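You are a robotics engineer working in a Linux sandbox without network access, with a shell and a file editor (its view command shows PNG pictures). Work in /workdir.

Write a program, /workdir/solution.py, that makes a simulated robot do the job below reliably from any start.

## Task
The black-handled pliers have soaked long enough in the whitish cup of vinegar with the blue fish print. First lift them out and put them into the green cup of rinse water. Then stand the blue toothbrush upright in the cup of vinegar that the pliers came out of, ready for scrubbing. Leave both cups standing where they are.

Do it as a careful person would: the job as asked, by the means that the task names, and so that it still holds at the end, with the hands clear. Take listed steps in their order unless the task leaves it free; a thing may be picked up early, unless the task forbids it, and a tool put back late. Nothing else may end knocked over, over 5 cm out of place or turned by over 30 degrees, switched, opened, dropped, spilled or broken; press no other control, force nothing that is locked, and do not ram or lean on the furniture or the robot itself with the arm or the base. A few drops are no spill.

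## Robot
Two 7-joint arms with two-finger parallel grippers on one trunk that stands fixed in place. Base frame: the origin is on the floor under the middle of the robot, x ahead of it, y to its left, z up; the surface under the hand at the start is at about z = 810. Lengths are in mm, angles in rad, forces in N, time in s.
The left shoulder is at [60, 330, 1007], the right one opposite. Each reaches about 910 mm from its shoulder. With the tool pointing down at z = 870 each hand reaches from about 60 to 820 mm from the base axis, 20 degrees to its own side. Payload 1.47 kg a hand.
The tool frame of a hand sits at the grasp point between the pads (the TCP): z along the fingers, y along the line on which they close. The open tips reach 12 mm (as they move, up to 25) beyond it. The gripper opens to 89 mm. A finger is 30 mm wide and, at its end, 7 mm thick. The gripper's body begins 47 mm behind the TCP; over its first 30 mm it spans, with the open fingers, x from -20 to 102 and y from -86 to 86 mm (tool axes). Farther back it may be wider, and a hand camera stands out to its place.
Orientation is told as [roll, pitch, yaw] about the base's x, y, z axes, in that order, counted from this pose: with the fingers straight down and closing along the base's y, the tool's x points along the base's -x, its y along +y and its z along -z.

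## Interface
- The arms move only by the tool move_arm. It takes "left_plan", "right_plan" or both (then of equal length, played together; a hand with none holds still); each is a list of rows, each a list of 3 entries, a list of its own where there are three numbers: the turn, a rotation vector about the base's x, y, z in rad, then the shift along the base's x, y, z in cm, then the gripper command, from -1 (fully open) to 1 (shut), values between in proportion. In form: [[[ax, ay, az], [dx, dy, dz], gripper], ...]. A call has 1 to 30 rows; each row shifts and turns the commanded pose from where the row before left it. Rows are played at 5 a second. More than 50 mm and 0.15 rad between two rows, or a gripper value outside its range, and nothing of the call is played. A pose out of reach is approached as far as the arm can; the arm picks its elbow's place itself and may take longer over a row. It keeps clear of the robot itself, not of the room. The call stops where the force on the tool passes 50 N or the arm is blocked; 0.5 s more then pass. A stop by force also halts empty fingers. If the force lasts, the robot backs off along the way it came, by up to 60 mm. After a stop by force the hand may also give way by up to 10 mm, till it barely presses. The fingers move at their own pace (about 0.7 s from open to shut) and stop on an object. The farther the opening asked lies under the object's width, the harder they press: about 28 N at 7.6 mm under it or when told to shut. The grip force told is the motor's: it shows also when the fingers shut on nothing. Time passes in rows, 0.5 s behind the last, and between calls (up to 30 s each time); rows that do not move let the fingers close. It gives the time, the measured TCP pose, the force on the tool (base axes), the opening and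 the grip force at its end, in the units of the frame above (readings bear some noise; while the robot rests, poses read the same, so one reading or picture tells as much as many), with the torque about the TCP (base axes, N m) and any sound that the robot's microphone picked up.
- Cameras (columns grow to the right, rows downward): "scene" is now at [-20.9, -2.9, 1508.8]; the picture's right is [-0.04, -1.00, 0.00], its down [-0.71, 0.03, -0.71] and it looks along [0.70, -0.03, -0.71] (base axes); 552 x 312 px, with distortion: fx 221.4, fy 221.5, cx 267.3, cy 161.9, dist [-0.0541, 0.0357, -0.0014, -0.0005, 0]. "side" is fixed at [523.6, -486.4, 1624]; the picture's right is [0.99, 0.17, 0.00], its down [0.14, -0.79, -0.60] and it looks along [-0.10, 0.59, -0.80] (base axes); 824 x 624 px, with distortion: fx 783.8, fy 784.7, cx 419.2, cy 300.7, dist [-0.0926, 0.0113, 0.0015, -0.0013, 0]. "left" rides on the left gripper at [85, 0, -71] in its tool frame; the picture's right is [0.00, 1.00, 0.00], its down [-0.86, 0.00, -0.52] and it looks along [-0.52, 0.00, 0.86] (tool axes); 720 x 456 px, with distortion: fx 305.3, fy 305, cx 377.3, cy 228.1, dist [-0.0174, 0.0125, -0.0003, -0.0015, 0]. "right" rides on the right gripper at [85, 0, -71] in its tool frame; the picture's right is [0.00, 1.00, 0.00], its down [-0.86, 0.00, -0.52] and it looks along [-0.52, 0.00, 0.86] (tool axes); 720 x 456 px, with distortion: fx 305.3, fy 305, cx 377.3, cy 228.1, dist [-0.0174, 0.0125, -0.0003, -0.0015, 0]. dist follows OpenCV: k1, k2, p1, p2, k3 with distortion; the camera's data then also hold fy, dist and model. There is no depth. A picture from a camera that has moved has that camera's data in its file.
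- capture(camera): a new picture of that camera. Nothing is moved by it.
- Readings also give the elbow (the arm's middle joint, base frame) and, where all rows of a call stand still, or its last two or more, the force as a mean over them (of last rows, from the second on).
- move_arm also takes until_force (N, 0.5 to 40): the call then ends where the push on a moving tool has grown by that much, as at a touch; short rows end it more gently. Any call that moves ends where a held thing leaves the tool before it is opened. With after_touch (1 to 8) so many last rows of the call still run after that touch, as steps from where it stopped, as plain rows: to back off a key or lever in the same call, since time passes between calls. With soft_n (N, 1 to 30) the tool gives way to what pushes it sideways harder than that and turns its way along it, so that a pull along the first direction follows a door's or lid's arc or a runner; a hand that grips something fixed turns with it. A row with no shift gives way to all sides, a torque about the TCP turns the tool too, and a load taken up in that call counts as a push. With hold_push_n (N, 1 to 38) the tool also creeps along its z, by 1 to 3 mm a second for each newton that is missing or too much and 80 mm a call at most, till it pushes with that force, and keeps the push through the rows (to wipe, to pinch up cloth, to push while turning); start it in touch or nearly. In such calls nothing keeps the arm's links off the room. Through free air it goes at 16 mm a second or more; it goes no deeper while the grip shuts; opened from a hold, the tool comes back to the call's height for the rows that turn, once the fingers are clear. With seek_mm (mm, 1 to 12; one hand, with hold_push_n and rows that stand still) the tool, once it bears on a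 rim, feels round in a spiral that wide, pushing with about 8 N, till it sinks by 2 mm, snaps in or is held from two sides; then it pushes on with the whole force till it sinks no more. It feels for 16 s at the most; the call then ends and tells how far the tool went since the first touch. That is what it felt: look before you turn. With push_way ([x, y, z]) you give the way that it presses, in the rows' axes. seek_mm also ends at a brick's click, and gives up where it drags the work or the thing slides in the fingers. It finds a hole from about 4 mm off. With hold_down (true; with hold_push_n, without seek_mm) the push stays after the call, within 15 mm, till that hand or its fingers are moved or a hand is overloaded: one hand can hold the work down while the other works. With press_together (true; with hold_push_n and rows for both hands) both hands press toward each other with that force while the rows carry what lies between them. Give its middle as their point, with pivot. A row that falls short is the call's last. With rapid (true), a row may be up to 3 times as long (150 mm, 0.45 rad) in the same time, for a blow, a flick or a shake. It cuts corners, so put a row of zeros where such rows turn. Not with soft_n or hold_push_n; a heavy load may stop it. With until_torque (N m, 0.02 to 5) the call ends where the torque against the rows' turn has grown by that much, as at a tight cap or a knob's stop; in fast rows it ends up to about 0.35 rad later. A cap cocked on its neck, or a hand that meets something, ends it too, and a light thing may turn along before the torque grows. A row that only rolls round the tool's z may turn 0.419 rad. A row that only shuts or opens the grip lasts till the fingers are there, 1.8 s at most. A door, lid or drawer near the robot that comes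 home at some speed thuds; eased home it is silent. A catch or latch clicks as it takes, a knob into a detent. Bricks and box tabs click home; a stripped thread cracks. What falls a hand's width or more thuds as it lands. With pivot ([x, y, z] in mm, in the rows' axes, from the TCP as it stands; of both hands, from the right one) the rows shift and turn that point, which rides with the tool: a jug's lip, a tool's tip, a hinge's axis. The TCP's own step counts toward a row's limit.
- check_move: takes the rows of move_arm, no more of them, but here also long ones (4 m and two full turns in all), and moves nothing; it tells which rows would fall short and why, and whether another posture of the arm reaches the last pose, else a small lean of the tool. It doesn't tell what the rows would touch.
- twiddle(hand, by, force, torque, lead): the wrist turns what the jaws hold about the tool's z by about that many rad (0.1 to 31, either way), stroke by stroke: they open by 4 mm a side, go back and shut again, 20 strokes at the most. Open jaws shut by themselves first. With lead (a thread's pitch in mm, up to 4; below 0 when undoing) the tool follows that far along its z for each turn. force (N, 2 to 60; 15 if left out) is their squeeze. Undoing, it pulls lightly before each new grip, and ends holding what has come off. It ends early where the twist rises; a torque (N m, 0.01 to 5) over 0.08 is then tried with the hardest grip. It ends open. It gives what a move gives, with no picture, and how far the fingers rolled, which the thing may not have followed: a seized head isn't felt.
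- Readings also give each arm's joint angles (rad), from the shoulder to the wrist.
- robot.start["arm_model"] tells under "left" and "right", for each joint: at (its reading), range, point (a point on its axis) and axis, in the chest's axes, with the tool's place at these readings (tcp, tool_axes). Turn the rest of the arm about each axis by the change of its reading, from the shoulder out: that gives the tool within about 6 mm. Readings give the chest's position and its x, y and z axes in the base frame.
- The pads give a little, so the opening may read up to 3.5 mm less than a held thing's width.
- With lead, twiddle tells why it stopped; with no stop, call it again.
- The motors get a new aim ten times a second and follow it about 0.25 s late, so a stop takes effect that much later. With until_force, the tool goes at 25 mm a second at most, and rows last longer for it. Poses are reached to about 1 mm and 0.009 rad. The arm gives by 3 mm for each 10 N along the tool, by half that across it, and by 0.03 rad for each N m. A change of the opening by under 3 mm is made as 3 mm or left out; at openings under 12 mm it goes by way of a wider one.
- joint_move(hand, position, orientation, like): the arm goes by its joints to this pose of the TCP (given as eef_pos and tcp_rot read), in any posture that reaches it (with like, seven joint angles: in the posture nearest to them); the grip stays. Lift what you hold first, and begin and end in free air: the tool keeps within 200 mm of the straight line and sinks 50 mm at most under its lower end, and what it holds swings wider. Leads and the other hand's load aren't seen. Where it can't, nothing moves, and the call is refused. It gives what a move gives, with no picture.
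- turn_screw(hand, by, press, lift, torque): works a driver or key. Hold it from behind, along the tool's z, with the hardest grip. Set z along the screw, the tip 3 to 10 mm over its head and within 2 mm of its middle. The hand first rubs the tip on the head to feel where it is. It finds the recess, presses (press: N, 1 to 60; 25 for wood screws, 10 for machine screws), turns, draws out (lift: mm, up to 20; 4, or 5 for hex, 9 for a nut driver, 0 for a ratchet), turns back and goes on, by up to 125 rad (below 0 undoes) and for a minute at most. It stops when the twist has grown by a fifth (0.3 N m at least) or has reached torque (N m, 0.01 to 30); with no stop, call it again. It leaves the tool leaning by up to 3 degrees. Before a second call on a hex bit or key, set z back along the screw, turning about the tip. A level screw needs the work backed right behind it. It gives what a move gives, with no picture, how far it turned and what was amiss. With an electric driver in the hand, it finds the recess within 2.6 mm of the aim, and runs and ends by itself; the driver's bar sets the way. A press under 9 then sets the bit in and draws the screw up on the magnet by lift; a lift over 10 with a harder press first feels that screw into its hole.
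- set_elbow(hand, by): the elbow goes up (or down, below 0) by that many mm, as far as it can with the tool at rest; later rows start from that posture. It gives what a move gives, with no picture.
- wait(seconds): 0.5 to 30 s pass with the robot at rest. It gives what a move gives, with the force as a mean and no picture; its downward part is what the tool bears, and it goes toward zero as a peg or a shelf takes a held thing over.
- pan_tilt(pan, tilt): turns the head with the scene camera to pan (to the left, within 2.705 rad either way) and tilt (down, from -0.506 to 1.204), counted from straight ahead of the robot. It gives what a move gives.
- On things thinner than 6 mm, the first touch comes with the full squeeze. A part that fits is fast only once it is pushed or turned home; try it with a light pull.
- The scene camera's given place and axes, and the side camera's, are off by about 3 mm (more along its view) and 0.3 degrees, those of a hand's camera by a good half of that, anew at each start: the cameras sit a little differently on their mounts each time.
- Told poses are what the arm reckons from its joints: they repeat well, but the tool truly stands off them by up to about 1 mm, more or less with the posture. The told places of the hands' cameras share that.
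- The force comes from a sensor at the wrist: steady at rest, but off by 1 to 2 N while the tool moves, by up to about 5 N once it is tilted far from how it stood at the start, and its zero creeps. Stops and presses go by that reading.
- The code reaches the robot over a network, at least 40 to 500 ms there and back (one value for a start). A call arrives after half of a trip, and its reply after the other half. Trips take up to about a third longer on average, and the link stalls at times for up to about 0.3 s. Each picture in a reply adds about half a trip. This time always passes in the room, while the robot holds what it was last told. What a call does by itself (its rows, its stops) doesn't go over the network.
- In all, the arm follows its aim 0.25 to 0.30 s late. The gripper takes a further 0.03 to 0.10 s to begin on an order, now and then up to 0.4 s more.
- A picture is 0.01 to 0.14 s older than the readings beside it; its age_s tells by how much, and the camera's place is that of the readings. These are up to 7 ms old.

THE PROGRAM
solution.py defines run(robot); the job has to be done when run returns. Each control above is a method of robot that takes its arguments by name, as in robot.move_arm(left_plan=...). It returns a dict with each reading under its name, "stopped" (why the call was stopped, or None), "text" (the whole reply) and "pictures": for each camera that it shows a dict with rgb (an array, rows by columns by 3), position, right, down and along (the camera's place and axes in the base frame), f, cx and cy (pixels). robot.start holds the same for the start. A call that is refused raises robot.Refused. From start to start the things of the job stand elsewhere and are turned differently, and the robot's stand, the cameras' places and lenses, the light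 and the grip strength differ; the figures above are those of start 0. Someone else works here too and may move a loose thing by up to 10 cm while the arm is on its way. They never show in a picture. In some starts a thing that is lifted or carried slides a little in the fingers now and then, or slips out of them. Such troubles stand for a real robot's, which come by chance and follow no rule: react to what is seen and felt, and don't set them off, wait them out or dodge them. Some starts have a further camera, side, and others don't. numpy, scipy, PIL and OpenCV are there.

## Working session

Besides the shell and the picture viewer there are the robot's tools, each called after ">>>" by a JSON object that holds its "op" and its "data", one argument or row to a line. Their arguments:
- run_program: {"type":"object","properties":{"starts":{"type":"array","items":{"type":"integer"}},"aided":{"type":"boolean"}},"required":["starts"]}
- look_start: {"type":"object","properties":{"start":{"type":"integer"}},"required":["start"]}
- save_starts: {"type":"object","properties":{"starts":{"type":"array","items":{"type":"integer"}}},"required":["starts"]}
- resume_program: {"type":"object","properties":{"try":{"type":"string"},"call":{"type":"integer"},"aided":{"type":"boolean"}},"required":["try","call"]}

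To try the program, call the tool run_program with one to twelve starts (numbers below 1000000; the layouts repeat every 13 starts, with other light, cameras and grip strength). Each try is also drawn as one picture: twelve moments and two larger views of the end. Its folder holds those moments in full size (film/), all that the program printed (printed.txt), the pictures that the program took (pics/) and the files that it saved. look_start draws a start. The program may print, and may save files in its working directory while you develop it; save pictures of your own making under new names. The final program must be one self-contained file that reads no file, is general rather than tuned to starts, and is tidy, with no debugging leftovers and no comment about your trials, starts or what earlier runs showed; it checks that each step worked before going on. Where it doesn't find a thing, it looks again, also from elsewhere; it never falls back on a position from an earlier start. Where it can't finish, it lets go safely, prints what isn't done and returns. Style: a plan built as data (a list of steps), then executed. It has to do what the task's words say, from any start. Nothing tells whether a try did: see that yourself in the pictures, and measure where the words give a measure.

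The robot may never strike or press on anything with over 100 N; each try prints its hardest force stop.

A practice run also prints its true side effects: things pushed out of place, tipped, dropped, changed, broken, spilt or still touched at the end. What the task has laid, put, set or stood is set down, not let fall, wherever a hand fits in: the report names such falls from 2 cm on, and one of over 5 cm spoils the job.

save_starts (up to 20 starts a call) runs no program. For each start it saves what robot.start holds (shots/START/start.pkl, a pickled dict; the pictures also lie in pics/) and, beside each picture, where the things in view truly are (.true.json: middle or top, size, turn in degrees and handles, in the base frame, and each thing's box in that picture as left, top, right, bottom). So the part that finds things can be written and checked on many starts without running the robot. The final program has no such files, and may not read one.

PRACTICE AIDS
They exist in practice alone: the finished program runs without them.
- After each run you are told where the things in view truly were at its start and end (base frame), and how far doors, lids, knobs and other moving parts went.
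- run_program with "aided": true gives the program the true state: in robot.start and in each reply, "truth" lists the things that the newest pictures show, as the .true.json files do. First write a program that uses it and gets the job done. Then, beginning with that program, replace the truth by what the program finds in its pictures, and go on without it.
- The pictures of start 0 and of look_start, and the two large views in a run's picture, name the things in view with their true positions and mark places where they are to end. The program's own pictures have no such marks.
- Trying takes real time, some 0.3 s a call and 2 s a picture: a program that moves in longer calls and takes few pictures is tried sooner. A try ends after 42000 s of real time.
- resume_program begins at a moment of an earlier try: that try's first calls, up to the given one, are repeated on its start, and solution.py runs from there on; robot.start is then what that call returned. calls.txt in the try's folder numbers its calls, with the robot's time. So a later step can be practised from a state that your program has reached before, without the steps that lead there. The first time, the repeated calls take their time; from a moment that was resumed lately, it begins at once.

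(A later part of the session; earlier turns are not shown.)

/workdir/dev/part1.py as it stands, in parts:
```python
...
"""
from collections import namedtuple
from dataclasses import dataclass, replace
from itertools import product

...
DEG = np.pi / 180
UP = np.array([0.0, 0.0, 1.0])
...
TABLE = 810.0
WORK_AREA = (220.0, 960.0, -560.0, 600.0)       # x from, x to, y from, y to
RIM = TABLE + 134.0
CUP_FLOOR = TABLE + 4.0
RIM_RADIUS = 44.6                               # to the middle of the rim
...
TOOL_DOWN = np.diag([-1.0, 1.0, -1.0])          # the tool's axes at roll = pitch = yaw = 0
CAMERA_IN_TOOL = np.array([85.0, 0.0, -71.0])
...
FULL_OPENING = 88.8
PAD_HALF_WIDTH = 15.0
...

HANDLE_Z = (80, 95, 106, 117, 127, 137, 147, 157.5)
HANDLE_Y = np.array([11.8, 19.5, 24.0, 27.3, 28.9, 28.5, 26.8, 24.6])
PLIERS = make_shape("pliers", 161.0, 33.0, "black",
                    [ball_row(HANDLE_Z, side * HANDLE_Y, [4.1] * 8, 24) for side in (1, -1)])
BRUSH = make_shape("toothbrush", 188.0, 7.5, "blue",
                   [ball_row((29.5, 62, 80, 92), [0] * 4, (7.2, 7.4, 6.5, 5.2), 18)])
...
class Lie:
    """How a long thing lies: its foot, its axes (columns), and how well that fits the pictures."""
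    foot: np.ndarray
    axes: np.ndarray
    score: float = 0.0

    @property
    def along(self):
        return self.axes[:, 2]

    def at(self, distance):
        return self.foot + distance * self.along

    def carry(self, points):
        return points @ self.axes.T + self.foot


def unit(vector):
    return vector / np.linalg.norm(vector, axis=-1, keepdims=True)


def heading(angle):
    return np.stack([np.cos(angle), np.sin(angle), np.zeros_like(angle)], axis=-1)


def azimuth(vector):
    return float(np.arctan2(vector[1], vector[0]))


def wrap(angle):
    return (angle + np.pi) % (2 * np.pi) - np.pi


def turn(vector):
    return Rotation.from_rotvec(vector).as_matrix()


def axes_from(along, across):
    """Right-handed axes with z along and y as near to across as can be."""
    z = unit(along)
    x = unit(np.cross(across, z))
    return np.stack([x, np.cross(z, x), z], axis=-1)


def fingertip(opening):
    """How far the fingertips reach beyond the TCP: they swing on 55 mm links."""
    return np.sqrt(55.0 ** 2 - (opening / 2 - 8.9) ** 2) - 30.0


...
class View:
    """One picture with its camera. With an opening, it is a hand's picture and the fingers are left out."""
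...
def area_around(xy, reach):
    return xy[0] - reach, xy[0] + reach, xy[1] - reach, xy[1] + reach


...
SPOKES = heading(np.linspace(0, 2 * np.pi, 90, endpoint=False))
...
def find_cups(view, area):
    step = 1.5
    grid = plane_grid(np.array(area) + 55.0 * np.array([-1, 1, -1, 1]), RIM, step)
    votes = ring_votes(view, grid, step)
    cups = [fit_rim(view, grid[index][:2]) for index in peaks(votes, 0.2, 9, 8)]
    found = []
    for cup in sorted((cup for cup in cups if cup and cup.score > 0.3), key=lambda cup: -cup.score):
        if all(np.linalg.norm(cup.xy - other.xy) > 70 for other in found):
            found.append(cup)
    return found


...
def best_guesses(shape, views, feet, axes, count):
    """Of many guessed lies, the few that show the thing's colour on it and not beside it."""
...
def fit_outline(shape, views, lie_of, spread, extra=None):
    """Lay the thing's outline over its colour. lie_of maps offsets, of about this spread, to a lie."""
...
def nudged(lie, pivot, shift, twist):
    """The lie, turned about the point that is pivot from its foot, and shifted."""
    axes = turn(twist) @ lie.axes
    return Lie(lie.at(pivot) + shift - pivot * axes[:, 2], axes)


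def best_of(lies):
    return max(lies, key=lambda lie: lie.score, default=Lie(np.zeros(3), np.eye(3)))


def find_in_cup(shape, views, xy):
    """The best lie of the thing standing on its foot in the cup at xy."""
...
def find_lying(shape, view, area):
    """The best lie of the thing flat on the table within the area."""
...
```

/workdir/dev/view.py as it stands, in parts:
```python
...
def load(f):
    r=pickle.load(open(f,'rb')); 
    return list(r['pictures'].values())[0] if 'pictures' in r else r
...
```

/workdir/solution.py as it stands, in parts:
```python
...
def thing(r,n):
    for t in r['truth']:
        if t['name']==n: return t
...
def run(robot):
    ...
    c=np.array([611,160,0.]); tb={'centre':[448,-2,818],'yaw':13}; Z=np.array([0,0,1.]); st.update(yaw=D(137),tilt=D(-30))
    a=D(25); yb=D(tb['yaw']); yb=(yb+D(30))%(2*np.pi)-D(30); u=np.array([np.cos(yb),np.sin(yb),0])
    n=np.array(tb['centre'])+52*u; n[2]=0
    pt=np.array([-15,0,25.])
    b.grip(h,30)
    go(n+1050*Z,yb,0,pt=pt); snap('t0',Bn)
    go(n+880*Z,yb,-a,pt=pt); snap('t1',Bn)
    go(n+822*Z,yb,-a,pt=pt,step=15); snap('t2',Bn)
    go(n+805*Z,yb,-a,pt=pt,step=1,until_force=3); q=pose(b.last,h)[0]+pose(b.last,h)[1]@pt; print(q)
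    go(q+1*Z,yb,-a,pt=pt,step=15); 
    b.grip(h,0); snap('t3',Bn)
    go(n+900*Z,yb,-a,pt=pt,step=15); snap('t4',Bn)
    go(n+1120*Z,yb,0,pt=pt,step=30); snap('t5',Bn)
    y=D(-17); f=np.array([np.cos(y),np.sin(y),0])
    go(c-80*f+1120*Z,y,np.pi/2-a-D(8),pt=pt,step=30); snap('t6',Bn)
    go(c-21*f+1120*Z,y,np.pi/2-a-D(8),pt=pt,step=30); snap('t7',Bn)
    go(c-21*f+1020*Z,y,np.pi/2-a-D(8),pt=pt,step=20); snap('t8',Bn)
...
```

```bash
cd /workdir/dev; python3 - <<'E'
s=open('part1.py').read()
s=s.replace("HANDLE_Z = (80, 95, 106, 117, 127, 137, 147, 157.5)","HANDLE_Z = (85, 95, 106, 117, 127, 137, 147, 158.3)")
s=s.replace("[11.8, 19.5, 24.0, 27.3, 28.9, 28.5, 26.8, 24.6]","[13.8, 20.0, 25.7, 28.5, 29.1, 28.5, 26.8, 24.9]")
s=s.replace('''"pliers", 161.0''','''"pliers", 162.0''').replace("[4.1] * 8","np.linspace(4.4, 3.9, 8)")
s=s.replace("cup.score > 0.3)","cup.score > 0.42)")
s+='''

def find_held(shape, views, expected, pivot, closing):
    """The best lie of a thing in the fingers, which may have slid, or swung about the closing line."""
    tries = [nudged(expected, pivot, slide * expected.along, swing * DEG * closing)
             for slide, swing in product(range(-20, 21, 5), range(-60, 61, 4))]
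    guesses = best_guesses(shape, views, np.array([lie.foot for lie in tries]), np.array([lie.axes for lie in tries]), 1)
    frame = axes_from(expected.along, closing)
    return best_of(fit_outline(shape, views, lambda x, guess=guess: nudged(guess, pivot, frame @ x[:3], frame @ x[3:]),
                               [3, 1.5, 6, 0.03, 0.2, 0.03]) for guess in [expected] + guesses)
'''
open('part1.py','w').write(s)
E
cat > part2.py <<'E'


# ---------------------------------------------------------------- poses and room for the hand

ARM_REACH = 640.0                               # shoulder to wrist
WRIST_BEHIND_TCP = 247.0
WRIST_OFFSET = 76.0
TRAVEL_HEIGHT = RIM + 95.0                      # the lowest part of a travelling hand stays over this


@dataclass(frozen=True, eq=False)
class Pose:
    """The TCP's place. The tool leans by tilt about its closing line, its fingers toward the heading yaw."""
    place: np.ndarray
    yaw: float
    tilt: float

    @property
    def axes(self):
        return turn(self.yaw * UP) @ turn([0, -self.tilt, 0]) @ TOOL_DOWN

    def carry(self, points):
        return points @ self.axes.T + self.place

    def shifted(self, shift):
        return replace(self, place=self.place + shift)

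    def holding(self, held):
        """The lie in the room of a thing that lies so in the tool's frame."""
        return Lie(self.carry(held.foot), self.axes @ held.axes, held.score)

    def grip_on(self, lie):
        """The lie in the tool's frame of a thing that lies so in the room."""
        return Lie((lie.foot - self.place) @ self.axes, self.axes.T @ lie.axes, lie.score)


def pose_with(tool_point, place, yaw, tilt):
    """The pose that brings a point of the tool's frame to a place."""
    return Pose(place - Pose(np.zeros(3), yaw, tilt).carry(np.asarray(tool_point, float)), yaw, tilt)


def subdivide(poses, step, angle_step):
    path = []
    for a, b in zip(poses, poses[1:]):
        count = max(np.linalg.norm(b.place - a.place) / step, np.hypot(b.yaw - a.yaw, b.tilt - a.tilt) / angle_step)
        for k in np.linspace(0, 1, int(count) + 2)[1:]:
            path.append(Pose(a.place + k * (b.place - a.place), a.yaw + k * (b.yaw - a.yaw), a.tilt + k * (b.tilt - a.tilt)))
    return path


def box_points(xs, ys, zs):
    return np.array(list(product(xs, ys, zs)), float)


def finger_points(opening):
    tip, inner = fingertip(opening), opening / 2
    ends = box_points(np.linspace(-15, 15, 7), (inner, inner + 7), tip - np.array([0.0, 5.0]))
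    sides = box_points((-15, 15), (inner, inner + 7, inner + 13), tip - np.arange(10.0, 60.0, 4.0))
    one = np.vstack([ends, sides])
    return np.vstack([one, one * (1, -1, 1)])


def body_points(opening):
    """Points on the gripper's links and body, the camera and the wrist, in the tool's frame."""
    tip, elbow = fingertip(opening), 57.0 + 0.33 * opening
    links = [box_points((-8, 8), (-y, y), (z,)) for y, z in
             ((elbow, tip - 72), (elbow - 8, tip - 90), ((elbow + opening / 2 + 18) / 2, tip - 58))]
    ring = heading(np.arange(16) * np.pi / 8)
    boxy = np.sign(ring) * np.sqrt(np.abs(ring))
    body = [boxy * (np.interp(-z, (47, 150), (27, 37)), 52, 0) + z * UP for z in np.linspace(-47, -150, 6)]
    wrist = [ring * (48 if z > -190 else 40) + z * UP for z in np.linspace(-165, -290, 6)]
    camera = box_points((72, 90, 108), (-17, 17), (-65, -82, -99))
    back = box_points((-58,), (-22, 0, 22), (-83, -120))
    return np.vstack(links + body + wrist + [camera, back])


def gap_to_cup(points, xy, hollow=False):
    outside = np.linalg.norm(points[:, :2] - xy, axis=1) - np.interp(points[:, 2], (TABLE, RIM), (31.5, RIM_RADIUS))
    above = np.maximum(points[:, 2] - RIM, 0)
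    return np.hypot(outside if hollow else np.maximum(outside, 0), above) - 1.3


def spine(shape, lie):
    """Points that stand for the whole of a long thing."""
    return np.vstack([lie.at(np.linspace(0, shape.length, 12)[:, None]), lie.carry(shape.balls[::3, :3])])


# ---------------------------------------------------------------- the arms


class Setback(Exception):
    """A step did not work out; the plan goes back and tries again."""


class Arm:
    def __init__(self, robot, side, readings):
        self.robot, self.side, self.readings = robot, side, readings
        self.sign = 1 if side == "left" else -1
        self.shoulder = np.array([60.0, 330.0 * self.sign, 1007.0])
        self.command = -1.0
        self.yaw = 0.0                          # counted on through full turns of the wrist

    def reading(self, name):
        return self.readings[f"{self.side}_{name}"]

    @property
    def opening(self):
        return float(self.reading("width"))

    @property
    def measured_axes(self):
        return Rotation.from_euler("xyz", self.reading("tcp_rot")).as_matrix() @ TOOL_DOWN

    @property
    def pose(self):
        axes = self.measured_axes
        yaw = self.yaw + wrap(azimuth(axes[:, 1]) - np.pi / 2 - self.yaw)
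        tilt = float(np.arctan2(axes[:, 2] @ heading(yaw), -axes[2, 2]))
        return Pose(np.array(self.reading("eef_pos"), float), yaw, tilt)

    def yaws(self, angle):
        """The yaws of this heading that the wrist's range may allow."""
        return [yaw for yaw in wrap(angle) + 2 * np.pi * np.arange(-1, 2) if -1.0 < self.sign * yaw < 6.0]

    def stretch(self, pose):
        """The least distance from shoulder to wrist with which the arm can take this pose."""
        z = pose.axes[:, 2]
        offset = pose.place - WRIST_BEHIND_TCP * z - self.shoulder
        return float(np.hypot(offset @ z, np.linalg.norm(np.cross(offset, z)) - WRIST_OFFSET))

    def wrist_points(self, pose):
        """The underside of the wrist joint, which bulges out beside the tool's axis."""
        z = pose.axes[:, 2]
        bulge = unit(np.cross(np.cross(UP, pose.place - self.shoulder), z))
        middle = pose.place - WRIST_BEHIND_TCP * z + WRIST_OFFSET * bulge
        return middle + np.vstack([58.0 * SPOKES[::15] - 20.0 * UP, -60.0 * UP])

    def rows(self, path):
        rows, place, axes = [], self.pose.place, self.measured_axes
        for pose in path:
            twist, shift = Rotation.from_matrix(pose.axes @ axes.T).as_rotvec(), (pose.place - place) / 10
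            rows.append([twist.tolist(), shift.tolist(), self.command])
            place, axes = pose.place, pose.axes
        return rows

    def play(self, rows, **options):
        try:
            reply = self.robot.move_arm(**{f"{self.side}_plan": rows}, **options)
        except self.robot.Refused as refusal:
            raise Setback(f"the {self.side} arm refused a move: {refusal}") from refusal
        self.readings.update(reply)
        return reply["stopped"]

    def can_follow(self, poses):
        rows = self.rows(subdivide([self.pose] + poses, 400.0, 0.6))
        try:
            return "short" not in self.robot.check_move(**{f"{self.side}_plan": rows})["text"]
        except self.robot.Refused:
            return False

    def move(self, poses, step=45.0, angle_step=0.13, until_force=None):
        """Go through the poses. Tells whether a touch ended the move early."""
        path = subdivide([self.pose] + poses, step, angle_step)
        options = {"until_force": until_force} if until_force else {}
        while path:
            part, path = path[:30], path[30:]
            rows = self.rows(part)
            twist, shift, _ = rows[0]
            if np.linalg.norm(twist) > 0.148 or np.linalg.norm(shift) > 4.9:
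                count = int(max(np.linalg.norm(twist) / 0.12, np.linalg.norm(shift) / 4.0)) + 1
                first = [[value / count for value in twist], [value / count for value in shift], self.command]
                path = part[31 - count:] + path
                part = part[:31 - count]
                rows = [first] * count + rows[1:len(part)]
            stopped = self.play(rows, **options)
            self.yaw = self.yaw_reached(part, stopped)
            if stopped and until_force and "as much as was asked" in stopped:
                return True
            if stopped:
                raise Setback(f"the {self.side} arm was stopped: {stopped}")
            miss = Rotation.from_matrix(part[-1].axes @ self.measured_axes.T).magnitude()
            if np.linalg.norm(self.pose.place - part[-1].place) > 8.0 or miss > 0.08:
                raise Setback(f"the {self.side} arm fell short of its pose")
        return False

    def yaw_reached(self, path, stopped):
        if not stopped:
            return path[-1].yaw
        yaw = self.pose.yaw
        return min(path, key=lambda pose: abs(wrap(pose.yaw - yaw)) + np.linalg.norm(pose.place - self.pose.place) / 500).yaw

    def grip(self, opening):
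        self.command = float(np.clip(1 - 2 * opening / FULL_OPENING, -1, 1))
        self.play([[[0, 0, 0], [0, 0, 0], self.command]])

    def look(self):
        return View(self.robot.capture(camera=self.side)["pictures"][self.side], self.opening)

    def pose_to_see(self, target, back, height, swing=0.0):
        """A pose whose camera, on the far side of the hand, sees the target clear of the fingers."""
        way = azimuth(target - self.shoulder) + swing
        yaw = min(self.yaws(way + np.pi), key=lambda yaw: abs(yaw - self.sign * np.pi))
        tilt = -np.arctan2(back, height) - 26 * DEG
        return pose_with(CAMERA_IN_TOOL, target - back * heading(way) + height * UP, yaw, tilt)

    def rest_pose(self):
        return Pose(np.array([260.0, 480.0 * self.sign, 1200.0]), self.sign * 2.6, -0.3)


# ---------------------------------------------------------------- grasps and ways into a cup

Manner = namedtuple("Manner", "held_width approach_opening release_opening grip_distance rest_lean seen")
MANNERS = {
    PLIERS: Manner(held_width=(45.0, 72.0), approach_opening=FULL_OPENING, release_opening=80.0,
                   grip_distance=141.0, rest_lean=9 * DEG, seen=0.4),
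    BRUSH: Manner(held_width=(1.5, 18.0), approach_opening=30.0, release_opening=34.0,
                  grip_distance=150.0, rest_lean=13 * DEG, seen=0.45),
}
Grasp = namedtuple("Grasp", "arm yaw tilt distance")


def stands(lie):
    return lie.along[2] > 0.7


def closing_yaw(lie):
    """A yaw at which the fingers close across the thing's width; half a turn more does so too."""
    return azimuth(lie.axes[:, 1]) - np.pi / 2


def grasp_pose(shape, lie, grasp):
    """Where the hand takes the thing: by its ends just over the rim, or with a finger's corner on the table."""
    yaw = grasp.yaw + wrap(2 * (closing_yaw(lie) - grasp.yaw)) / 2
    if stands(lie):
        slant = np.arcsin(lie.along @ Pose(np.zeros(3), yaw, grasp.tilt).axes[:, 0])
        x = max(-14.0, -6.0 - 10.0 * np.sin(slant))
        height = RIM + 2.5 + (PAD_HALF_WIDTH + x) * np.sin(abs(grasp.tilt))
        return pose_with((x, 0, fingertip(60.0)), lie.at((height - lie.foot[2]) / lie.along[2]), yaw, grasp.tilt)
    corner = (PAD_HALF_WIDTH * np.clip(grasp.tilt / (8 * DEG), -1, 1), 0, fingertip(2 * shape.half_width))
    return pose_with(corner, np.append(lie.at(grasp.distance)[:2], TABLE + 0.8), yaw, grasp.tilt)


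def hanging(held, foot, yaw, lean=0.0):
    """The pose in which the held thing has its foot at this place and leans by so much away from the hand."""
    upright = np.arctan2(-held.along[0], -held.along[2])
    return pose_with(held.foot, foot, yaw, upright - np.sign(upright) * lean)


def way_into_cup(shape, held, xy, yaw):
    """The poses over the cup, with the foot on its floor, and leaning toward the rim."""
    lean = MANNERS[shape].rest_lean
    return [hanging(held, np.append(xy, RIM + 25.0), yaw, lean / 2),
            hanging(held, np.append(xy, CUP_FLOOR), yaw, lean / 2),
            hanging(held, np.append(xy, CUP_FLOOR), yaw, lean)]


# ---------------------------------------------------------------- the job


class Job:
    """What is known of the table, and the steps that change it."""

    def __init__(self, robot):
        self.robot = robot
        self.readings = dict(robot.start)
        self.arms = [Arm(robot, side, self.readings) for side in ("left", "right")]
        self.cups = {}                          # "vinegar" and "rinse": where each stands
        self.other_cups = []
        self.lies = {}                          # shape: its lie when last seen
        self.arm = self.arms[0]                 # the arm at work
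        self.grasp = None
        self.load = None                        # the shape in the fingers
        self.held = None                        # its lie in the tool's frame
        self.entry_yaw = 0.0

    @property
    def idle_arm(self):
        return next(arm for arm in self.arms if arm is not self.arm)

    def cup_of(self, shape):
        """The name of the cup in which the thing was last seen standing, or None."""
        lie = self.lies.get(shape)
        return next((name for name, xy in self.cups.items()
                     if lie is not None and stands(lie) and np.linalg.norm(lie.foot[:2] - xy) < RIM_RADIUS), None)

    # ---- room and routes

    def room(self, arm, poses, opening, shape=None, cup=None):
        """The hand's least gap to the table and what stands on it; the fingers may near the shape and the cup."""
        body, fingers = body_points(opening), finger_points(opening)[::5]
        body = np.vstack([np.vstack([pose.carry(body), arm.wrist_points(pose)]) for pose in poses])
        hand = np.vstack([body] + [pose.carry(fingers) for pose in poses])
        gaps = [body[:, 2].min() - TABLE]
        gaps += [gap_to_cup(body if name == cup else hand, xy).min() for name, xy in self.cups.items()]
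        gaps += [gap_to_cup(hand, xy).min() for xy in self.other_cups]
        for other, lie in self.lies.items():
            if other is not shape and stands(lie):
                gaps.append(np.linalg.norm(hand[:, None] - spine(other, lie), axis=2).min() - 8.0)
        return float(min(gaps))

    def travel_pose(self, arm, pose):
        """The pose, raised if need be till the hand and its load pass over everything."""
        lowest = pose.carry(np.vstack([body_points(arm.opening), finger_points(arm.opening)]))[:, 2].min()
        rise = TRAVEL_HEIGHT - lowest
        if self.load and arm is self.arm:
            tops = [RIM] + [lie.at(shape.length)[2] for shape, lie in self.lies.items()]
            rise = max(rise, max(tops) + 22.0 - spine(self.load, pose.holding(self.held))[:, 2].min())
        return pose.shifted(max(rise, 0.0) * UP)

    def routes(self, arm, goal):
        """Routes over the things to the goal: straight, and with the wrist's turn made nearer the shoulder."""
        start = arm.pose
        outward = unit((start.place + goal.place - 2 * arm.shoulder) * (1, 1, 0))
        hub = np.append((arm.shoulder + 430.0 * outward)[:2], 1100.0)
        level_start, level_goal = (pose_with((0, 0, 20), pose.carry(20.0 * UP), pose.yaw, 0.0) for pose in (start, goal))
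        for corners in ([start, goal], [start, level_start, level_goal], [start, level_start, goal], [start, level_goal],
                        [start, Pose(hub, start.yaw, 0.0), Pose(hub, goal.yaw, 0.0), goal],
                        [start, Pose(hub, start.yaw, 0.0), Pose(hub, goal.yaw, 0.0), level_goal],
                        [level_start, Pose(hub, start.yaw, 0.0), Pose(hub, goal.yaw, 0.0), goal],
                        [level_start, Pose(hub, start.yaw, 0.0), Pose(hub, goal.yaw, 0.0), level_goal]):
            route = [self.travel_pose(arm, pose) for pose in corners[:1] + subdivide(corners, 400.0, 0.6)] + [goal]
            if max(arm.stretch(pose) for pose in route) < ARM_REACH:
                yield route

    def route_to(self, arm, poses):
        """A route to the first of the poses from which the arm can go on through the others, or None."""
        for _, route in zip(range(3), self.routes(arm, poses[0])):
            if self.room(arm, subdivide(route[-2:], 25.0, 0.2), arm.opening, self.load) > 3.0 \
                    and arm.can_follow(route + poses[1:]):
                return route
        return None

    def travel(self, arm, route):
        if self.load and arm is self.arm:
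            arm.move(route, step=30.0, angle_step=0.11)
        else:
            arm.move(route)

    def go_to_first(self, arm, poses):
        """Travel to the first of these poses that the arm can reach. Tells whether there was one."""
        for pose in poses:
            route = self.route_to(arm, [pose])
            if route:
                self.travel(arm, route)
                return True
        return False

    def rest(self, arm):
        pose = arm.rest_pose()
        if np.linalg.norm(arm.pose.place - pose.place) > 20.0:
            self.go_to_first(arm, [pose, replace(pose, yaw=arm.pose.yaw, tilt=0.0)])

    def take_arm(self, arm):
        """Put this arm to work, with the other out of its way."""
        self.arm = arm
        self.rest(self.idle_arm)

    def nearest_arms(self, place):
        return sorted(self.arms, key=lambda arm: np.linalg.norm(place - arm.shoulder) - 150.0 * (arm is self.arm))

    # ---- looking

    def close_views(self, target):
        """Pictures of a place from near by, each from elsewhere."""
        for arm in self.nearest_arms(target):
            for back, height, swing in ((70.0, 220.0, 0.0), (130.0, 230.0, 0.6 * arm.sign), (180.0, 260.0, -0.4 * arm.sign)):
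                self.take_arm(arm)
                if self.go_to_first(arm, [arm.pose_to_see(target, back, height, swing)]):
                    yield arm.look()

    def wide_views(self):
        """Pictures of the whole table, each from elsewhere."""
        for arm, (x, y) in product(self.nearest_arms(self.arm.pose.place), ((560, 60), (520, 300), (760, 120))):
            self.take_arm(arm)
            if self.go_to_first(arm, [arm.pose_to_see(np.array([x, y * arm.sign, TABLE]), 0.5 * x - 130.0, 450.0)]):
                yield arm.look()

    def see_cup(self, name, view, reach=130.0):
        """Note where the picture shows the cup. Gives how far that is from where it was; None if unseen."""
        before = self.cups[name]
        cups = [cup for cup in find_cups(view, area_around(before, reach)) if cup.green == (name == "rinse")
                and all(np.linalg.norm(cup.xy - xy) > 40.0 for xy in self.other_cups)]
        if not cups:
            return None
        self.cups[name] = cups[0].xy
        shift = np.append(cups[0].xy - before, 0.0)
        for shape, lie in self.lies.items():
            if stands(lie) and np.linalg.norm(lie.foot[:2] - before) < RIM_RADIUS:
                self.lies[shape] = replace(lie, foot=lie.foot + shift)
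        return float(np.linalg.norm(shift))

    def note(self, shape, lie, least=None):
        seen = lie.score > (least or MANNERS[shape].seen)
        if seen:
            self.lies[shape] = lie
        return seen

    def see_in_cup(self, shape, name, view):
        return self.see_cup(name, view) is not None and self.note(shape, find_in_cup(shape, [view], self.cups[name]))

    def see_again(self, shape, view):
        """Look for the thing about where it was last seen."""
        name = self.cup_of(shape)
        if name:
            return self.see_in_cup(shape, name, view)
        for cup in self.cups:
            self.see_cup(cup, view)
        return self.note(shape, find_lying(shape, view, area_around(self.lies[shape].at(80.0), 170.0)), 0.58)

    def survey(self):
        """Find the green cup, the whitish cup with the pliers in it, and the toothbrush."""
        first = [View(self.robot.start["pictures"][arm.side], arm.opening) for arm in self.arms]
        for view in chain(first, self.wide_views()):
            for cup in find_cups(view, WORK_AREA):
                if cup.green:
                    self.cups.setdefault("rinse", cup.xy)
                elif "vinegar" not in self.cups and self.note(PLIERS, find_in_cup(PLIERS, [view], cup.xy), 0.25):
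                    self.cups["vinegar"] = cup.xy
                else:
                    self.other_cups.append(cup.xy)
            self.other_cups = [xy for xy in self.other_cups
                               if all(np.linalg.norm(xy - own) > 70.0 for own in self.cups.values())]
            if BRUSH not in self.lies:
                self.note(BRUSH, find_lying(BRUSH, view, WORK_AREA), 0.6)
            if len(self.cups) == 2 and BRUSH in self.lies:
                return
        if len(self.cups) < 2:
            raise Setback("the two cups were not both seen")

    def confirm(self, shape):
        """Look closely where the thing was last seen."""
        lie = self.lies[shape]
        target = np.append(lie.foot[:2], RIM) if stands(lie) else lie.at(80.0) + 60.0 * UP
        if any(self.see_again(shape, view) for view in islice(self.close_views(target), 2)):
            return True
        del self.lies[shape]
        return False

    def find(self, shape):
        """Find the thing: where it was last seen, in either cup, or lying on the table."""
        if shape in self.lies and self.confirm(shape):
            return
        for name in self.cups:
            if any(self.see_in_cup(shape, name, view) for view in islice(self.close_views(np.append(self.cups[name], RIM)), 1)):
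                return
        for view in self.wide_views():
            for name in self.cups:
                self.see_cup(name, view, 300.0)
            if self.note(shape, find_lying(shape, view, WORK_AREA), 0.5) and self.confirm(shape):
                return
        raise Setback(f"the {shape.name} could not be found")

    # ---- choosing how

    def entries(self, arm, shape, held, cup):
        """The yaws with which the arm could put the held thing into the cup, the best first, with their costs."""
        xy = self.cups[cup]
        outward = azimuth(xy - arm.shoulder[:2]) + (np.pi if held.along[0] > 0 else 0.0)
        found = []
        for swing in np.arange(-90, 91, 15) * DEG:
            for yaw in arm.yaws(outward + swing):
                way = way_into_cup(shape, held, xy, yaw)
                stretch = max(arm.stretch(pose) for pose in way + [way[0].shifted(30.0 * UP)])
                room = self.room(arm, way, MANNERS[shape].release_opening, shape, cup) if stretch < ARM_REACH else 0.0
                if room > 6.0:
                    wound = max(0.0, abs(yaw - arm.sign * 2.6) - 2.4)
                    found.append((abs(swing - 0.2 * arm.sign) + wound + max(0.0, 30.0 - room) / 10
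                                  + max(0.0, stretch - 590.0) / 30, yaw))
        return sorted(found)

    def grasps(self, shape, cup):
        """The grasps that leave room for the hand and lead into the cup, the best first."""
        lie, manner = self.lies[shape], MANNERS[shape]
        tilts = (-30, -20, -40) if stands(lie) else (-30, -22, -38, -15, -45, -8)
        headings = (0.0, np.pi) if stands(lie) else (0.0,)
        found = []
        for arm, (rank, tilt), half_turn in product(self.arms, enumerate(tilts), headings):
            for yaw in arm.yaws(closing_yaw(lie) + half_turn):
                grasp = Grasp(arm, yaw, tilt * DEG, manner.grip_distance)
                pose = grasp_pose(shape, lie, grasp)
                way = [pose.shifted(rise * UP) for rise in (60.0, 30.0, 0.0)]
                stretch = max(arm.stretch(pose) for pose in way + self.way_up(shape, pose)[-1:])
                room = self.room(arm, way, manner.approach_opening, shape, self.cup_of(shape))
                entries = self.entries(arm, shape, pose.grip_on(lie), cup) if stretch < ARM_REACH and room > 7.0 else []
                if entries:
                    wound = max(0.0, abs(yaw - arm.sign * 2.6) - 2.6)
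                    found.append((0.3 * rank + entries[0][0] + wound + max(0.0, 25.0 - room) / 8
                                  + max(0.0, stretch - 600.0) / 30 + 0.3 * (arm is not self.arm), grasp))
        return [grasp for _, grasp in sorted(found, key=lambda pair: pair[0])]

    def way_up(self, shape, pose):
        """The poses by which the thing is lifted from where it was grasped."""
        lie = self.lies[shape]
        if stands(lie):
            foot = np.append(self.cups[self.cup_of(shape)], RIM + 22.0)
            return [pose.shifted(25.0 * lie.along), hanging(pose.grip_on(lie), foot, pose.yaw, 4 * DEG)]
        return [pose.shifted(15.0 * UP), pose.shifted(60.0 * UP)]

    # ---- the steps of a transfer

    def approach(self, shape, cup):
        """Bring an open hand over the thing."""
        for grasp in self.grasps(shape, cup)[:12]:
            self.take_arm(grasp.arm)
            if abs(self.arm.opening - MANNERS[shape].approach_opening) > 3.0:
                self.arm.grip(MANNERS[shape].approach_opening)
            pose = grasp_pose(shape, self.lies[shape], grasp)
            route = self.route_to(self.arm, [pose.shifted(60.0 * UP), pose] + self.way_up(shape, pose))
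            if route:
                self.grasp = grasp
                self.travel(self.arm, route)
                return
        raise Setback(f"no grasp of the {shape.name} is in reach")

    def aim(self, shape, tolerance):
        """Look again and give the grasp's pose; the thing must still be within tolerance of where it was."""
        before = grasp_pose(shape, self.lies[shape], self.grasp)
        if not self.see_again(shape, self.arm.look()):
            raise Setback(f"the {shape.name} did not show under the hand")
        pose = grasp_pose(shape, self.lies[shape], self.grasp)
        if np.linalg.norm(pose.place - before.place) > tolerance or abs(pose.yaw - before.yaw) > tolerance * DEG:
            raise Setback(f"the place of the {shape.name} has changed")
        return pose

    def take(self, shape):
        """Lower the fingers round the thing, looking on the way, and shut them."""
        arm = self.arm
        pose = self.aim(shape, 25.0)
        if stands(self.lies[shape]):
            arm.move([pose.shifted(45.0 * UP), pose.shifted(32.0 * UP)], step=15.0)
            pose = self.aim(shape, 10.0)
            if arm.move([pose.shifted(28.0 * UP), pose], step=5.0, until_force=4.0):
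                raise Setback(f"the fingers met something beside the {shape.name}")
        else:
            arm.move([pose.shifted(40.0 * UP), pose.shifted(22.0 * UP)], step=15.0)
            pose = self.aim(shape, 10.0)
            arm.move([pose.shifted(18.0 * UP), pose.shifted(5.0 * UP)], step=8.0)
            extension = (fingertip(2 * shape.half_width) - fingertip(arm.opening)) * np.cos(pose.tilt)
            if extension < 2.0 and arm.move([pose.shifted(-3.0 * UP)], step=1.0, until_force=3.0):
                touch = arm.pose.place[2] - pose.place[2]
                if touch > 2.0:
                    raise Setback(f"the fingers met something beside the {shape.name}")
                pose = pose.shifted((touch + 1.2) * UP)
            arm.move([pose])
        self.aim(shape, 7.0)
        arm.grip(0.0)
        self.load, self.held = shape, arm.pose.grip_on(self.lies[shape])
        self.check_load()

    def check_load(self):
        low, high = MANNERS[self.load].held_width
        if not low < self.arm.opening < high:
            name = self.load.name
            self.load = None
            raise Setback(f"the fingers do not hold the {name}")

    def see_load(self):
        """Look how the thing lies in the fingers now. Gives the picture."""
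        self.check_load()
        pose, view = self.arm.pose, self.arm.look()
        pivot = float((np.array([-10.0, 0.0, 20.0]) - self.held.foot) @ self.held.along)
        lie = find_held(self.load, [view], pose.holding(self.held), pivot, pose.axes[:, 1])
        if lie.score > 0.4:
            self.held = pose.grip_on(lie)
        return view

    def lift(self, shape):
        way = self.way_up(shape, self.arm.pose)
        del self.lies[shape]
        self.arm.move(way[:1], step=8.0)
        self.arm.move(way[1:], step=18.0, angle_step=0.06)
        self.see_load()

    def watch(self, cup):
        """Have the idle hand's camera look at the cup from its own side."""
        arm, target = self.idle_arm, np.append(self.cups[cup], RIM)
        swing = wrap(-arm.sign * 62 * DEG - azimuth(target - arm.shoulder))
        poses = [arm.pose_to_see(target, back, 330.0, swing) for back in (400.0, 480.0)]
        apart = [pose for pose in poses if np.linalg.norm(pose.place - self.arm.pose.place) > 260.0]
        self.go_to_first(arm, apart)

    def carry(self, shape, cup):
        """Bring the thing, foot down, over the cup."""
        for _, yaw in self.entries(self.arm, shape, self.held, cup)[:10]:
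            route = self.route_to(self.arm, way_into_cup(shape, self.held, self.cups[cup], yaw))
            if route:
                self.entry_yaw = yaw
                self.travel(self.arm, route)
                return
        raise Setback(f"the {cup} cup is out of reach with the {shape.name}")

    def aim_into(self, shape, cup):
        """Look at the load and the cup. Gives the way into the cup as they are now."""
        moved = self.see_cup(cup, self.see_load())
        if moved is None:
            moved = self.see_cup(cup, self.idle_arm.look())
        if moved is None:
            self.watch(cup)
            moved = self.see_cup(cup, self.idle_arm.look())
        if moved is None or moved > 25.0:
            raise Setback(f"the {cup} cup is not where it was")
        return way_into_cup(shape, self.held, self.cups[cup], self.entry_yaw)

    def least_rise(self, shape, cup, pose):
        """How far over this pose the hand has to stay to open its fingers without touching the cup."""
        points = np.vstack([finger_points(opening) for opening in
                            np.linspace(self.arm.opening, MANNERS[shape].release_opening, 4)])
        rise = 40.0
        while rise > -8.0 and gap_to_cup(pose.carry(points) + (rise - 0.5) * UP, self.cups[cup], hollow=True).min() > 2.0:
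            rise -= 0.5
        return rise

    def lower(self, shape, cup):
        """Lower the thing into the cup till its foot stands, and lean it toward the rim."""
        arm = self.arm
        for _ in range(4):
            over, down, leaning = self.aim_into(shape, cup)
            if np.linalg.norm(arm.pose.holding(self.held).foot - over.holding(self.held).foot) < 5.0:
                break
            arm.move([over], step=15.0, angle_step=0.05)
        if arm.move([over, over.shifted(-55.0 * UP)], step=5.0, until_force=4.0):
            raise Setback(f"the {shape.name} met the rim")
        over, down, leaning = self.aim_into(shape, cup)
        arm.move([over.shifted(-60.0 * UP), down.shifted(35.0 * UP)], step=15.0, angle_step=0.05)
        self.check_load()
        rise = max(self.least_rise(shape, cup, pose) for pose in (down, leaning))
        if rise > 18.0:
            raise Setback(f"the grip on the {shape.name} is too low for the cup")
        touched = arm.move([down.shifted(max(rise, 10.0) * UP)], step=4.0, until_force=3.0) \
            or arm.move([down.shifted(rise * UP)], step=1.0, until_force=2.5)
        rise = arm.pose.place[2] - down.place[2]
        if rise > 18.0:
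            raise Setback(f"the {shape.name} stuck over the cup's floor")
        arm.move([leaning.shifted((rise + 0.8 * touched) * UP)], step=4.0, angle_step=0.025)

    def release(self, shape):
        arm = self.arm
        self.check_load()
        self.lies[shape] = arm.pose.holding(self.held)
        arm.grip(MANNERS[shape].release_opening)
        self.load = None
        pose = arm.pose
        back = pose.shifted(-30.0 * pose.axes[:, 2] + 15.0 * UP)
        arm.move([back, self.travel_pose(arm, back)], step=20.0)

    def check_stands(self, shape, cup):
        """See from above that the thing stands in the cup."""
        views = islice(self.close_views(np.append(self.cups[cup], RIM)), 3)
        if not any(self.see_in_cup(shape, cup, view) for view in views):
            self.lies.pop(shape, None)
            raise Setback(f"the {shape.name} did not show in the {cup} cup")

    def clear_hands(self):
        for arm in self.arms:
            self.rest(arm)

    # ---- setbacks

    def recover(self):
        """Get the working hand up and clear; it keeps what it holds, and opens if it holds nothing."""
        arm = self.arm
        if self.load:
            low, high = MANNERS[self.load].held_width
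            if not low < arm.opening < high:
                self.load = None
        if not self.load and arm.command > 0.9:
            arm.grip(min(arm.opening + 24.0, FULL_OPENING))
        pose = arm.pose
        top = self.travel_pose(arm, pose)
        while arm.stretch(top) > ARM_REACH and top.place[2] > pose.place[2] + 10.0:
            top = top.shifted(-10.0 * UP)
        arm.move([top], step=20.0)

    def give_up(self):
        self.clear_hands()


# ---------------------------------------------------------------- the plan

Step = namedtuple("Step", "words action arguments needed again_empty again_holding")


def transfer_steps(shape, cup):
    """The steps that bring a thing into a cup, each with the step to go back to after a setback."""
    name = shape.name
    find, carry = f"find the {name}", f"carry the {name} over the {cup} cup"

    def not_there(job):
        return job.cup_of(shape) != cup

    steps = [
        (find, Job.find, (shape,), None),
        (f"reach over the {name}", Job.approach, (shape, cup), not_there),
        (f"grasp the {name}", Job.take, (shape,), not_there),
        (f"lift the {name}", Job.lift, (shape,), not_there),
        (carry, Job.carry, (shape, cup), not_there),
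        (f"lower the {name} into the {cup} cup", Job.lower, (shape, cup), not_there),
        (f"let go of the {name}", Job.release, (shape,), lambda job: job.load is shape),
        (f"check the {name} in the {cup} cup", Job.check_stands, (shape, cup), None),
    ]
    return [Step(*step, again_empty=find, again_holding=carry) for step in steps]


def build_plan():
    survey, clear = "find the cups", "take the hands clear"
    return [Step(survey, Job.survey, (), None, survey, survey),
            *transfer_steps(PLIERS, "rinse"),
            *transfer_steps(BRUSH, "vinegar"),
            Step(clear, Job.clear_hands, (), None, clear, clear)]


def execute(plan, job, patience=7):
    """Work through the plan. Gives the steps that are left undone."""
    position = {step.words: index for index, step in enumerate(plan)}
    setbacks = Counter()
    index = 0
    while index < len(plan):
        step = plan[index]
        try:
            if step.needed is None or step.needed(job):
                step.action(job, *step.arguments)
            index += 1
        except Setback as setback:
            print(f"{step.words}: {setback}")
            setbacks[step.again_empty] += 1
            with suppress(Setback):
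                job.recover()
            if setbacks[step.again_empty] > patience:
                return plan[index:]
            index = position[step.again_holding if job.load else step.again_empty]
    return []


def run(robot):
    job = Job(robot)
    undone = execute(build_plan(), job)
    if undone:
        with suppress(Setback):
            job.give_up()
        print("Not done: " + "; ".join(step.words for step in undone))
    else:
        print("The pliers are in the rinse cup and the toothbrush stands in the vinegar cup.")
E
sed -i 's/^from collections import namedtuple/from collections import Counter, namedtuple\nfrom contextlib import suppress/; s/^from itertools import product/from itertools import chain, islice, product/' part1.py
cat > debug.py <<'E'


import pickle as _pk
np.set_printoptions(precision=1, suppress=True)
_log = open('log.txt', 'w')
def L(*a): print(*a, file=_log, flush=True)
def _lie(l): return f'foot{l.foot} lean {np.arccos(np.clip(l.along[2],-1,1))/DEG:.0f} az {azimuth(l.along)/DEG:.0f} s{l.score:.2f}'
class _Proxy:
    def __init__(s, r): s.r = r; s.start = r.start; s.Refused = r.Refused; s.n = 0; s.last = r.start
    def _t(s, r):
        return ' '.join(f"{t['name'][:6]}{t['centre']}y{t['yaw']:.0f}t{t['tilt']}".replace('.0','').replace(' ','') for t in r.get('truth', []) if t['name'] in ('long-nose pliers', 'blue toothbrush', 'rinse cup', 'fish print cup'))
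    def move_arm(s, **k):
        s.n += 1; r = s.r.move_arm(**k); h = 'left' if 'left_plan' in k else 'right'; s.last = r
        extra = [l for l in r['text'].split('\n') if not l.startswith(('left_', 'right_', 'chest', 'head', 'clock')) and 'joints allow' not in l]
        L(f"  {s.n} t{r['clock']} {h[0]} rows {len(k[h+'_plan'])} {r[h+'_eef_pos']} F{r[h+'_force']} w{r[h+'_width']} j{np.round(r[h+'_joint angles'],1)}", ' '.join(extra)[:160])
        return r
    def check_move(s, **k):
        s.n += 1; r = s.r.check_move(**k)
        if 'short' in r['text']: L(f'  {s.n} check', r['text'][:170])
        return r
    def capture(s, **k):
        s.n += 1; r = s.r.capture(**k); L(f"  {s.n} capture {k['camera']}", s._t(r))
        p = dict(r['pictures'][k['camera']]); del p['rgb']; p['opening'] = s.last.get(k['camera'] + '_width'); p['truth'] = r.get('truth')
        _pk.dump(p, open(f'c{s.n:03d}_{k["camera"]}.pkl', 'wb'))
        return r
    def __getattr__(s, n): return getattr(s.r, n)
def _wrapf(name, fmt):
    f = globals()[name]
    def g(*a, **k):
        r = f(*a, **k); L('    ' + name, fmt(r)); return r
    globals()[name] = g
for _n in ('find_in_cup', 'find_lying', 'find_held'): _wrapf(_n, _lie)
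_wrapf('find_cups', lambda r: ' '.join(f"{'G' if c.green else 'W'}{c.xy}{c.score:.2f}" for c in r))
def _wrapm(name):
    f = getattr(Job, name)
    def g(job, *a, **k):
        L('==', name, *[getattr(x, 'name', x) for x in a if isinstance(x, (Shape, str))])
        try: r = f(job, *a, **k)
        except Setback as e: L('!! SETBACK', e); raise
        if name == 'approach' and job.grasp: L('   grasp', job.grasp.arm.side, round(job.grasp.yaw / DEG), round(job.grasp.tilt / DEG), job.grasp.distance)
        if name == 'carry': L('   entry', round(job.entry_yaw / DEG), round(job.arm.pose.tilt / DEG))
        return r
    setattr(Job, name, g)
for _n in 'survey find approach take lift carry lower release check_stands clear_hands recover give_up watch shift lay_down'.split():
    if hasattr(Job, _n): _wrapm(_n)
_run = run
def run(robot): _run(_Proxy(robot))
E
cat > mk.sh <<'E'
#!/bin/bash
cd /workdir/dev; cat part1.py part2.py > sol.py
if [ "$1" = final ]; then cp sol.py ../solution.py; else cat sol.py debug.py > ../solution.py; fi
python3 -c "import sol"
E
chmod +x mk.sh; ./mk.sh
```

```text
(no output)
```

>>> {"op": "run_program", "data": {
  "starts": [0],
  "aided": true
}}

```text
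start 0: the program ran to its end; ended at 70 s after 56 calls; force stops 0; side effects: soak cup was pushed out of place; picture: runs/007_start0/film.png
truly, at the start (base frame, mm): long-nose pliers middle [622.0, 154.0, 889.0], turned -155.0 degrees; rinse cup middle [567.0, -144.0, 877.0], turned 76.0 degrees; blue toothbrush middle [448.0, -2.0, 818.0], turned 13.0 degrees; pliers handle middle [613.0, 178.0, 893.0], turned to -0.0 degrees (shut 0.0, open 42.0); fish print cup middle [611.0, 160.0, 877.0], turned -90.0 degrees
truly, at the end (base frame, mm): long-nose pliers middle [624.0, 167.0, 886.0], turned -75.0 degrees; rinse cup middle [567.0, -144.0, 877.0], turned 76.0 degrees; blue toothbrush middle [448.0, -2.0, 818.0], turned 13.0 degrees
truly, parts that move: pliers handle turns from 0 (shut) to 42 (open) degrees: -0 at the start, -0 to 0.3 on the way, 0.3 at the end
grasp the pliers: the fingers do not hold the pliers
grasp the pliers: the fingers do not hold the pliers
reach over the pliers: no grasp of the pliers is in reach
reach over the pliers: no grasp of the pliers is in reach
reach over the pliers: no grasp of the pliers is in reach
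reach over the pliers: no grasp of the pliers is in reach
reach over the pliers: no grasp of the pliers is in reach
reach over the pliers: no grasp of the pliers is in reach
Not done: reach over the pliers; grasp the pliers; lift the pliers; carry the pliers over the rinse cup; lower the pliers into the rinse cup; let go of the pliers; check the pliers in the rinse cup; find the toothbrush; reach over the toothbrush; grasp the toothbrush; lift the toothbrush; carry the toothbrush over the vinegar cup; lower the toothbrush into the vinegar cup; let go of the toothbrush; check the toothbrush in the vinegar cup; take the hands clear
```

```bash
cd /workdir; head -52 runs/007_start0/log.txt | cut -c1-200 | sed 's/rinse \[[^ ]* //; s/blue t\[[^ ]* //'
```

```text
== survey
    find_cups W[606.1 157.5]0.71 G[ 563.2 -143.7]0.59
    find_in_cup foot[600.6 148.2 812.6] lean 13 az 40 s0.65
    find_lying foot[354.  -25.2 815. ] lean 90 az 13 s0.87
== find pliers
  2 t7.2 r rows 27 [258.5, -481.1, 1200.7] F[-0.3, 0.2, 0.3] w88.8 j[ 0.1 -0.9 -0.4  2.  -0.1  1.8 -0.8] 
  4 t13.3 l rows 27 [522.2, 173.8, 1052.7] F[0.2, 0.2, 0.0] w88.8 j[ 0.5 -0.4 -0.2  2.5 -0.3  0.3  0.2] 
  5 capture left long-n[622,154,889]y-155t70 rinse[567,-144,877]y76t0 bluet[448,-2,818]y13t0 fishp[611,160,877]y-90t0
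    find_cups W[612.  161.4]0.79
    find_in_cup foot[600.6 153.5 811.7] lean 16 az 30 s0.72
== approach pliers rinse
  7 t16.6 l rows 10 [634.5, 173.4, 1032.8] F[0.0, 0.2, 0.4] w88.8 j[ 0.3  0.1  0.1  1.8 -0.5  0.9  1.1] 
   grasp left 207 -30 141.0
== take pliers
  8 capture left long-n[622,154,889]y-155t70 rinse[567,-144,877]y76t0 bluet[448,-2,818]y13t0 fishp[611,160,877]y-90t0
    find_cups W[611.6 162.5]0.94
    find_in_cup foot[590.3 160.3 811.8] lean 20 az 17 s0.58
  9 t18.6 l rows 3 [637.6, 175.1, 1004.2] F[0.0, 0.0, -0.1] w88.8 j[ 0.3  0.2  0.1  1.9 -0.5  0.8  1.1] 
  10 capture left long-n[622,154,889]y-155t70 rinse[567,-144,877]y76t0 bluet[448,-2,818]y13t0 fishp[611,160,877]y-90t0
    find_cups W[611.7 162.7]0.95
    find_in_cup foot[589.9 160.5 812.1] lean 20 az 17 s0.67
  11 t21.4 l rows 7 [638.1, 175.7, 971.0] F[0.3, 0.0, 0.2] w88.8 j[ 0.3  0.2  0.1  1.9 -0.6  0.7  1.1] 
  12 capture left long-n[622,154,889]y-155t70 rinse[567,-144,877]y76t0 bluet[448,-2,818]y13t0 fishp[611,160,877]y-90t0
    find_cups W[612.4 163.2]0.98
    find_in_cup foot[591.1 160.7 813.4] lean 19 az 17 s0.70
  13 t23.7 l rows 1 [638.5, 174.5, 972.5] F[-0.3, -1.5, 1.8] w10.4 j[ 0.3  0.2  0.1  1.9 -0.6  0.7  1.1] stopped in row 1 (left hand): the held thing left the tool; the commanded pose is now the measu
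!! SETBACK the fingers do not hold the pliers
== recover
  14 t25.0 l rows 1 [638.5, 175.8, 971.4] F[0.2, -0.2, 0.1] w34.4 j[ 0.3  0.2  0.1  1.9 -0.6  0.7  1.1] 
  15 t26.6 l rows 5 [638.7, 174.8, 1067.6] F[0.4, -0.4, -0.3] w34.4 j[ 0.3  0.1  0.1  1.8 -0.5  0.9  1. ] 
== find pliers
  17 t29.0 l rows 8 [512.5, 186.9, 1054.0] F[-0.1, -0.1, -0.2] w34.4 j[ 0.5 -0.5 -0.2  2.6 -0.2  0.3  0.2] 
  18 capture left long-n[620,163,886]y-123t72 rinse[567,-144,877]y76t0 bluet[448,-2,818]y13t0 fishp[619,156,877]y-73t0
    find_cups W[619.9 157.2]0.89
    find_in_cup foot[606.2 144.1 812.8] lean 17 az 71 s0.68
== approach pliers rinse
  20 t32.7 l rows 12 [260.9, 478.7, 1199.6] F[0.1, -0.2, -0.3] w34.4 j[ 0.4 -1.  -0.5  2.  -0.3  1.8 -0.6] 
  22 t37.6 r rows 20 [618.9, 179.9, 1032.1] F[-0.5, 0.1, 0.0] w88.8 j[ 0.6  0.7  0.   1.   0.6  1.  -1.2] 
   grasp right -93 -40 141.0
== take pliers
  23 capture right long-n[620,163,886]y-123t72 rinse[567,-144,877]y76t0 bluet[448,-2,818]y13t0 fishp[619,156,877]y-73t0
    find_cups W[615.5 156.3]0.96
    find_in_cup foot[590.  140.6 811.8] lean 21 az 56 s0.55
  24 t39.7 r rows 3 [617.7, 180.4, 1004.2] F[-0.7, 0.2, 0.2] w88.8 j[ 0.6  0.7  0.   1.2  0.6  0.9 -1.2] 
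  25 capture right long-n[620,163,886]y-123t72 rinse[567,-144,877]y76t0 bluet[448,-2,818]y13t0 fishp[619,156,877]y-73t0
    find_cups W[615.8 156.7]0.95
    find_in_cup foot[590.2 141.6 811.6] lean 20 az 56 s0.57
  26 t42.4 r rows 7 [618.4, 180.2, 971.2] F[-0.6, 0.2, 0.1] w88.8 j[ 0.6  0.7  0.   1.2  0.7  0.8 -1.2] 
  27 capture right long-n[620,163,886]y-123t72 rinse[567,-144,877]y76t0 bluet[448,-2,818]y13t0 fishp[619,156,877]y-73t0
    find_cups W[615.6 156.3]0.92
    find_in_cup foot[589.8 141.7 811.4] lean 20 az 55 s0.61
  28 t45.0 r rows 1 [618.5, 179.9, 973.7] F[-0.8, -0.6, 2.9] w0.0 j[ 0.6  0.7  0.   1.2  0.7  0.8 -1.2] 
```

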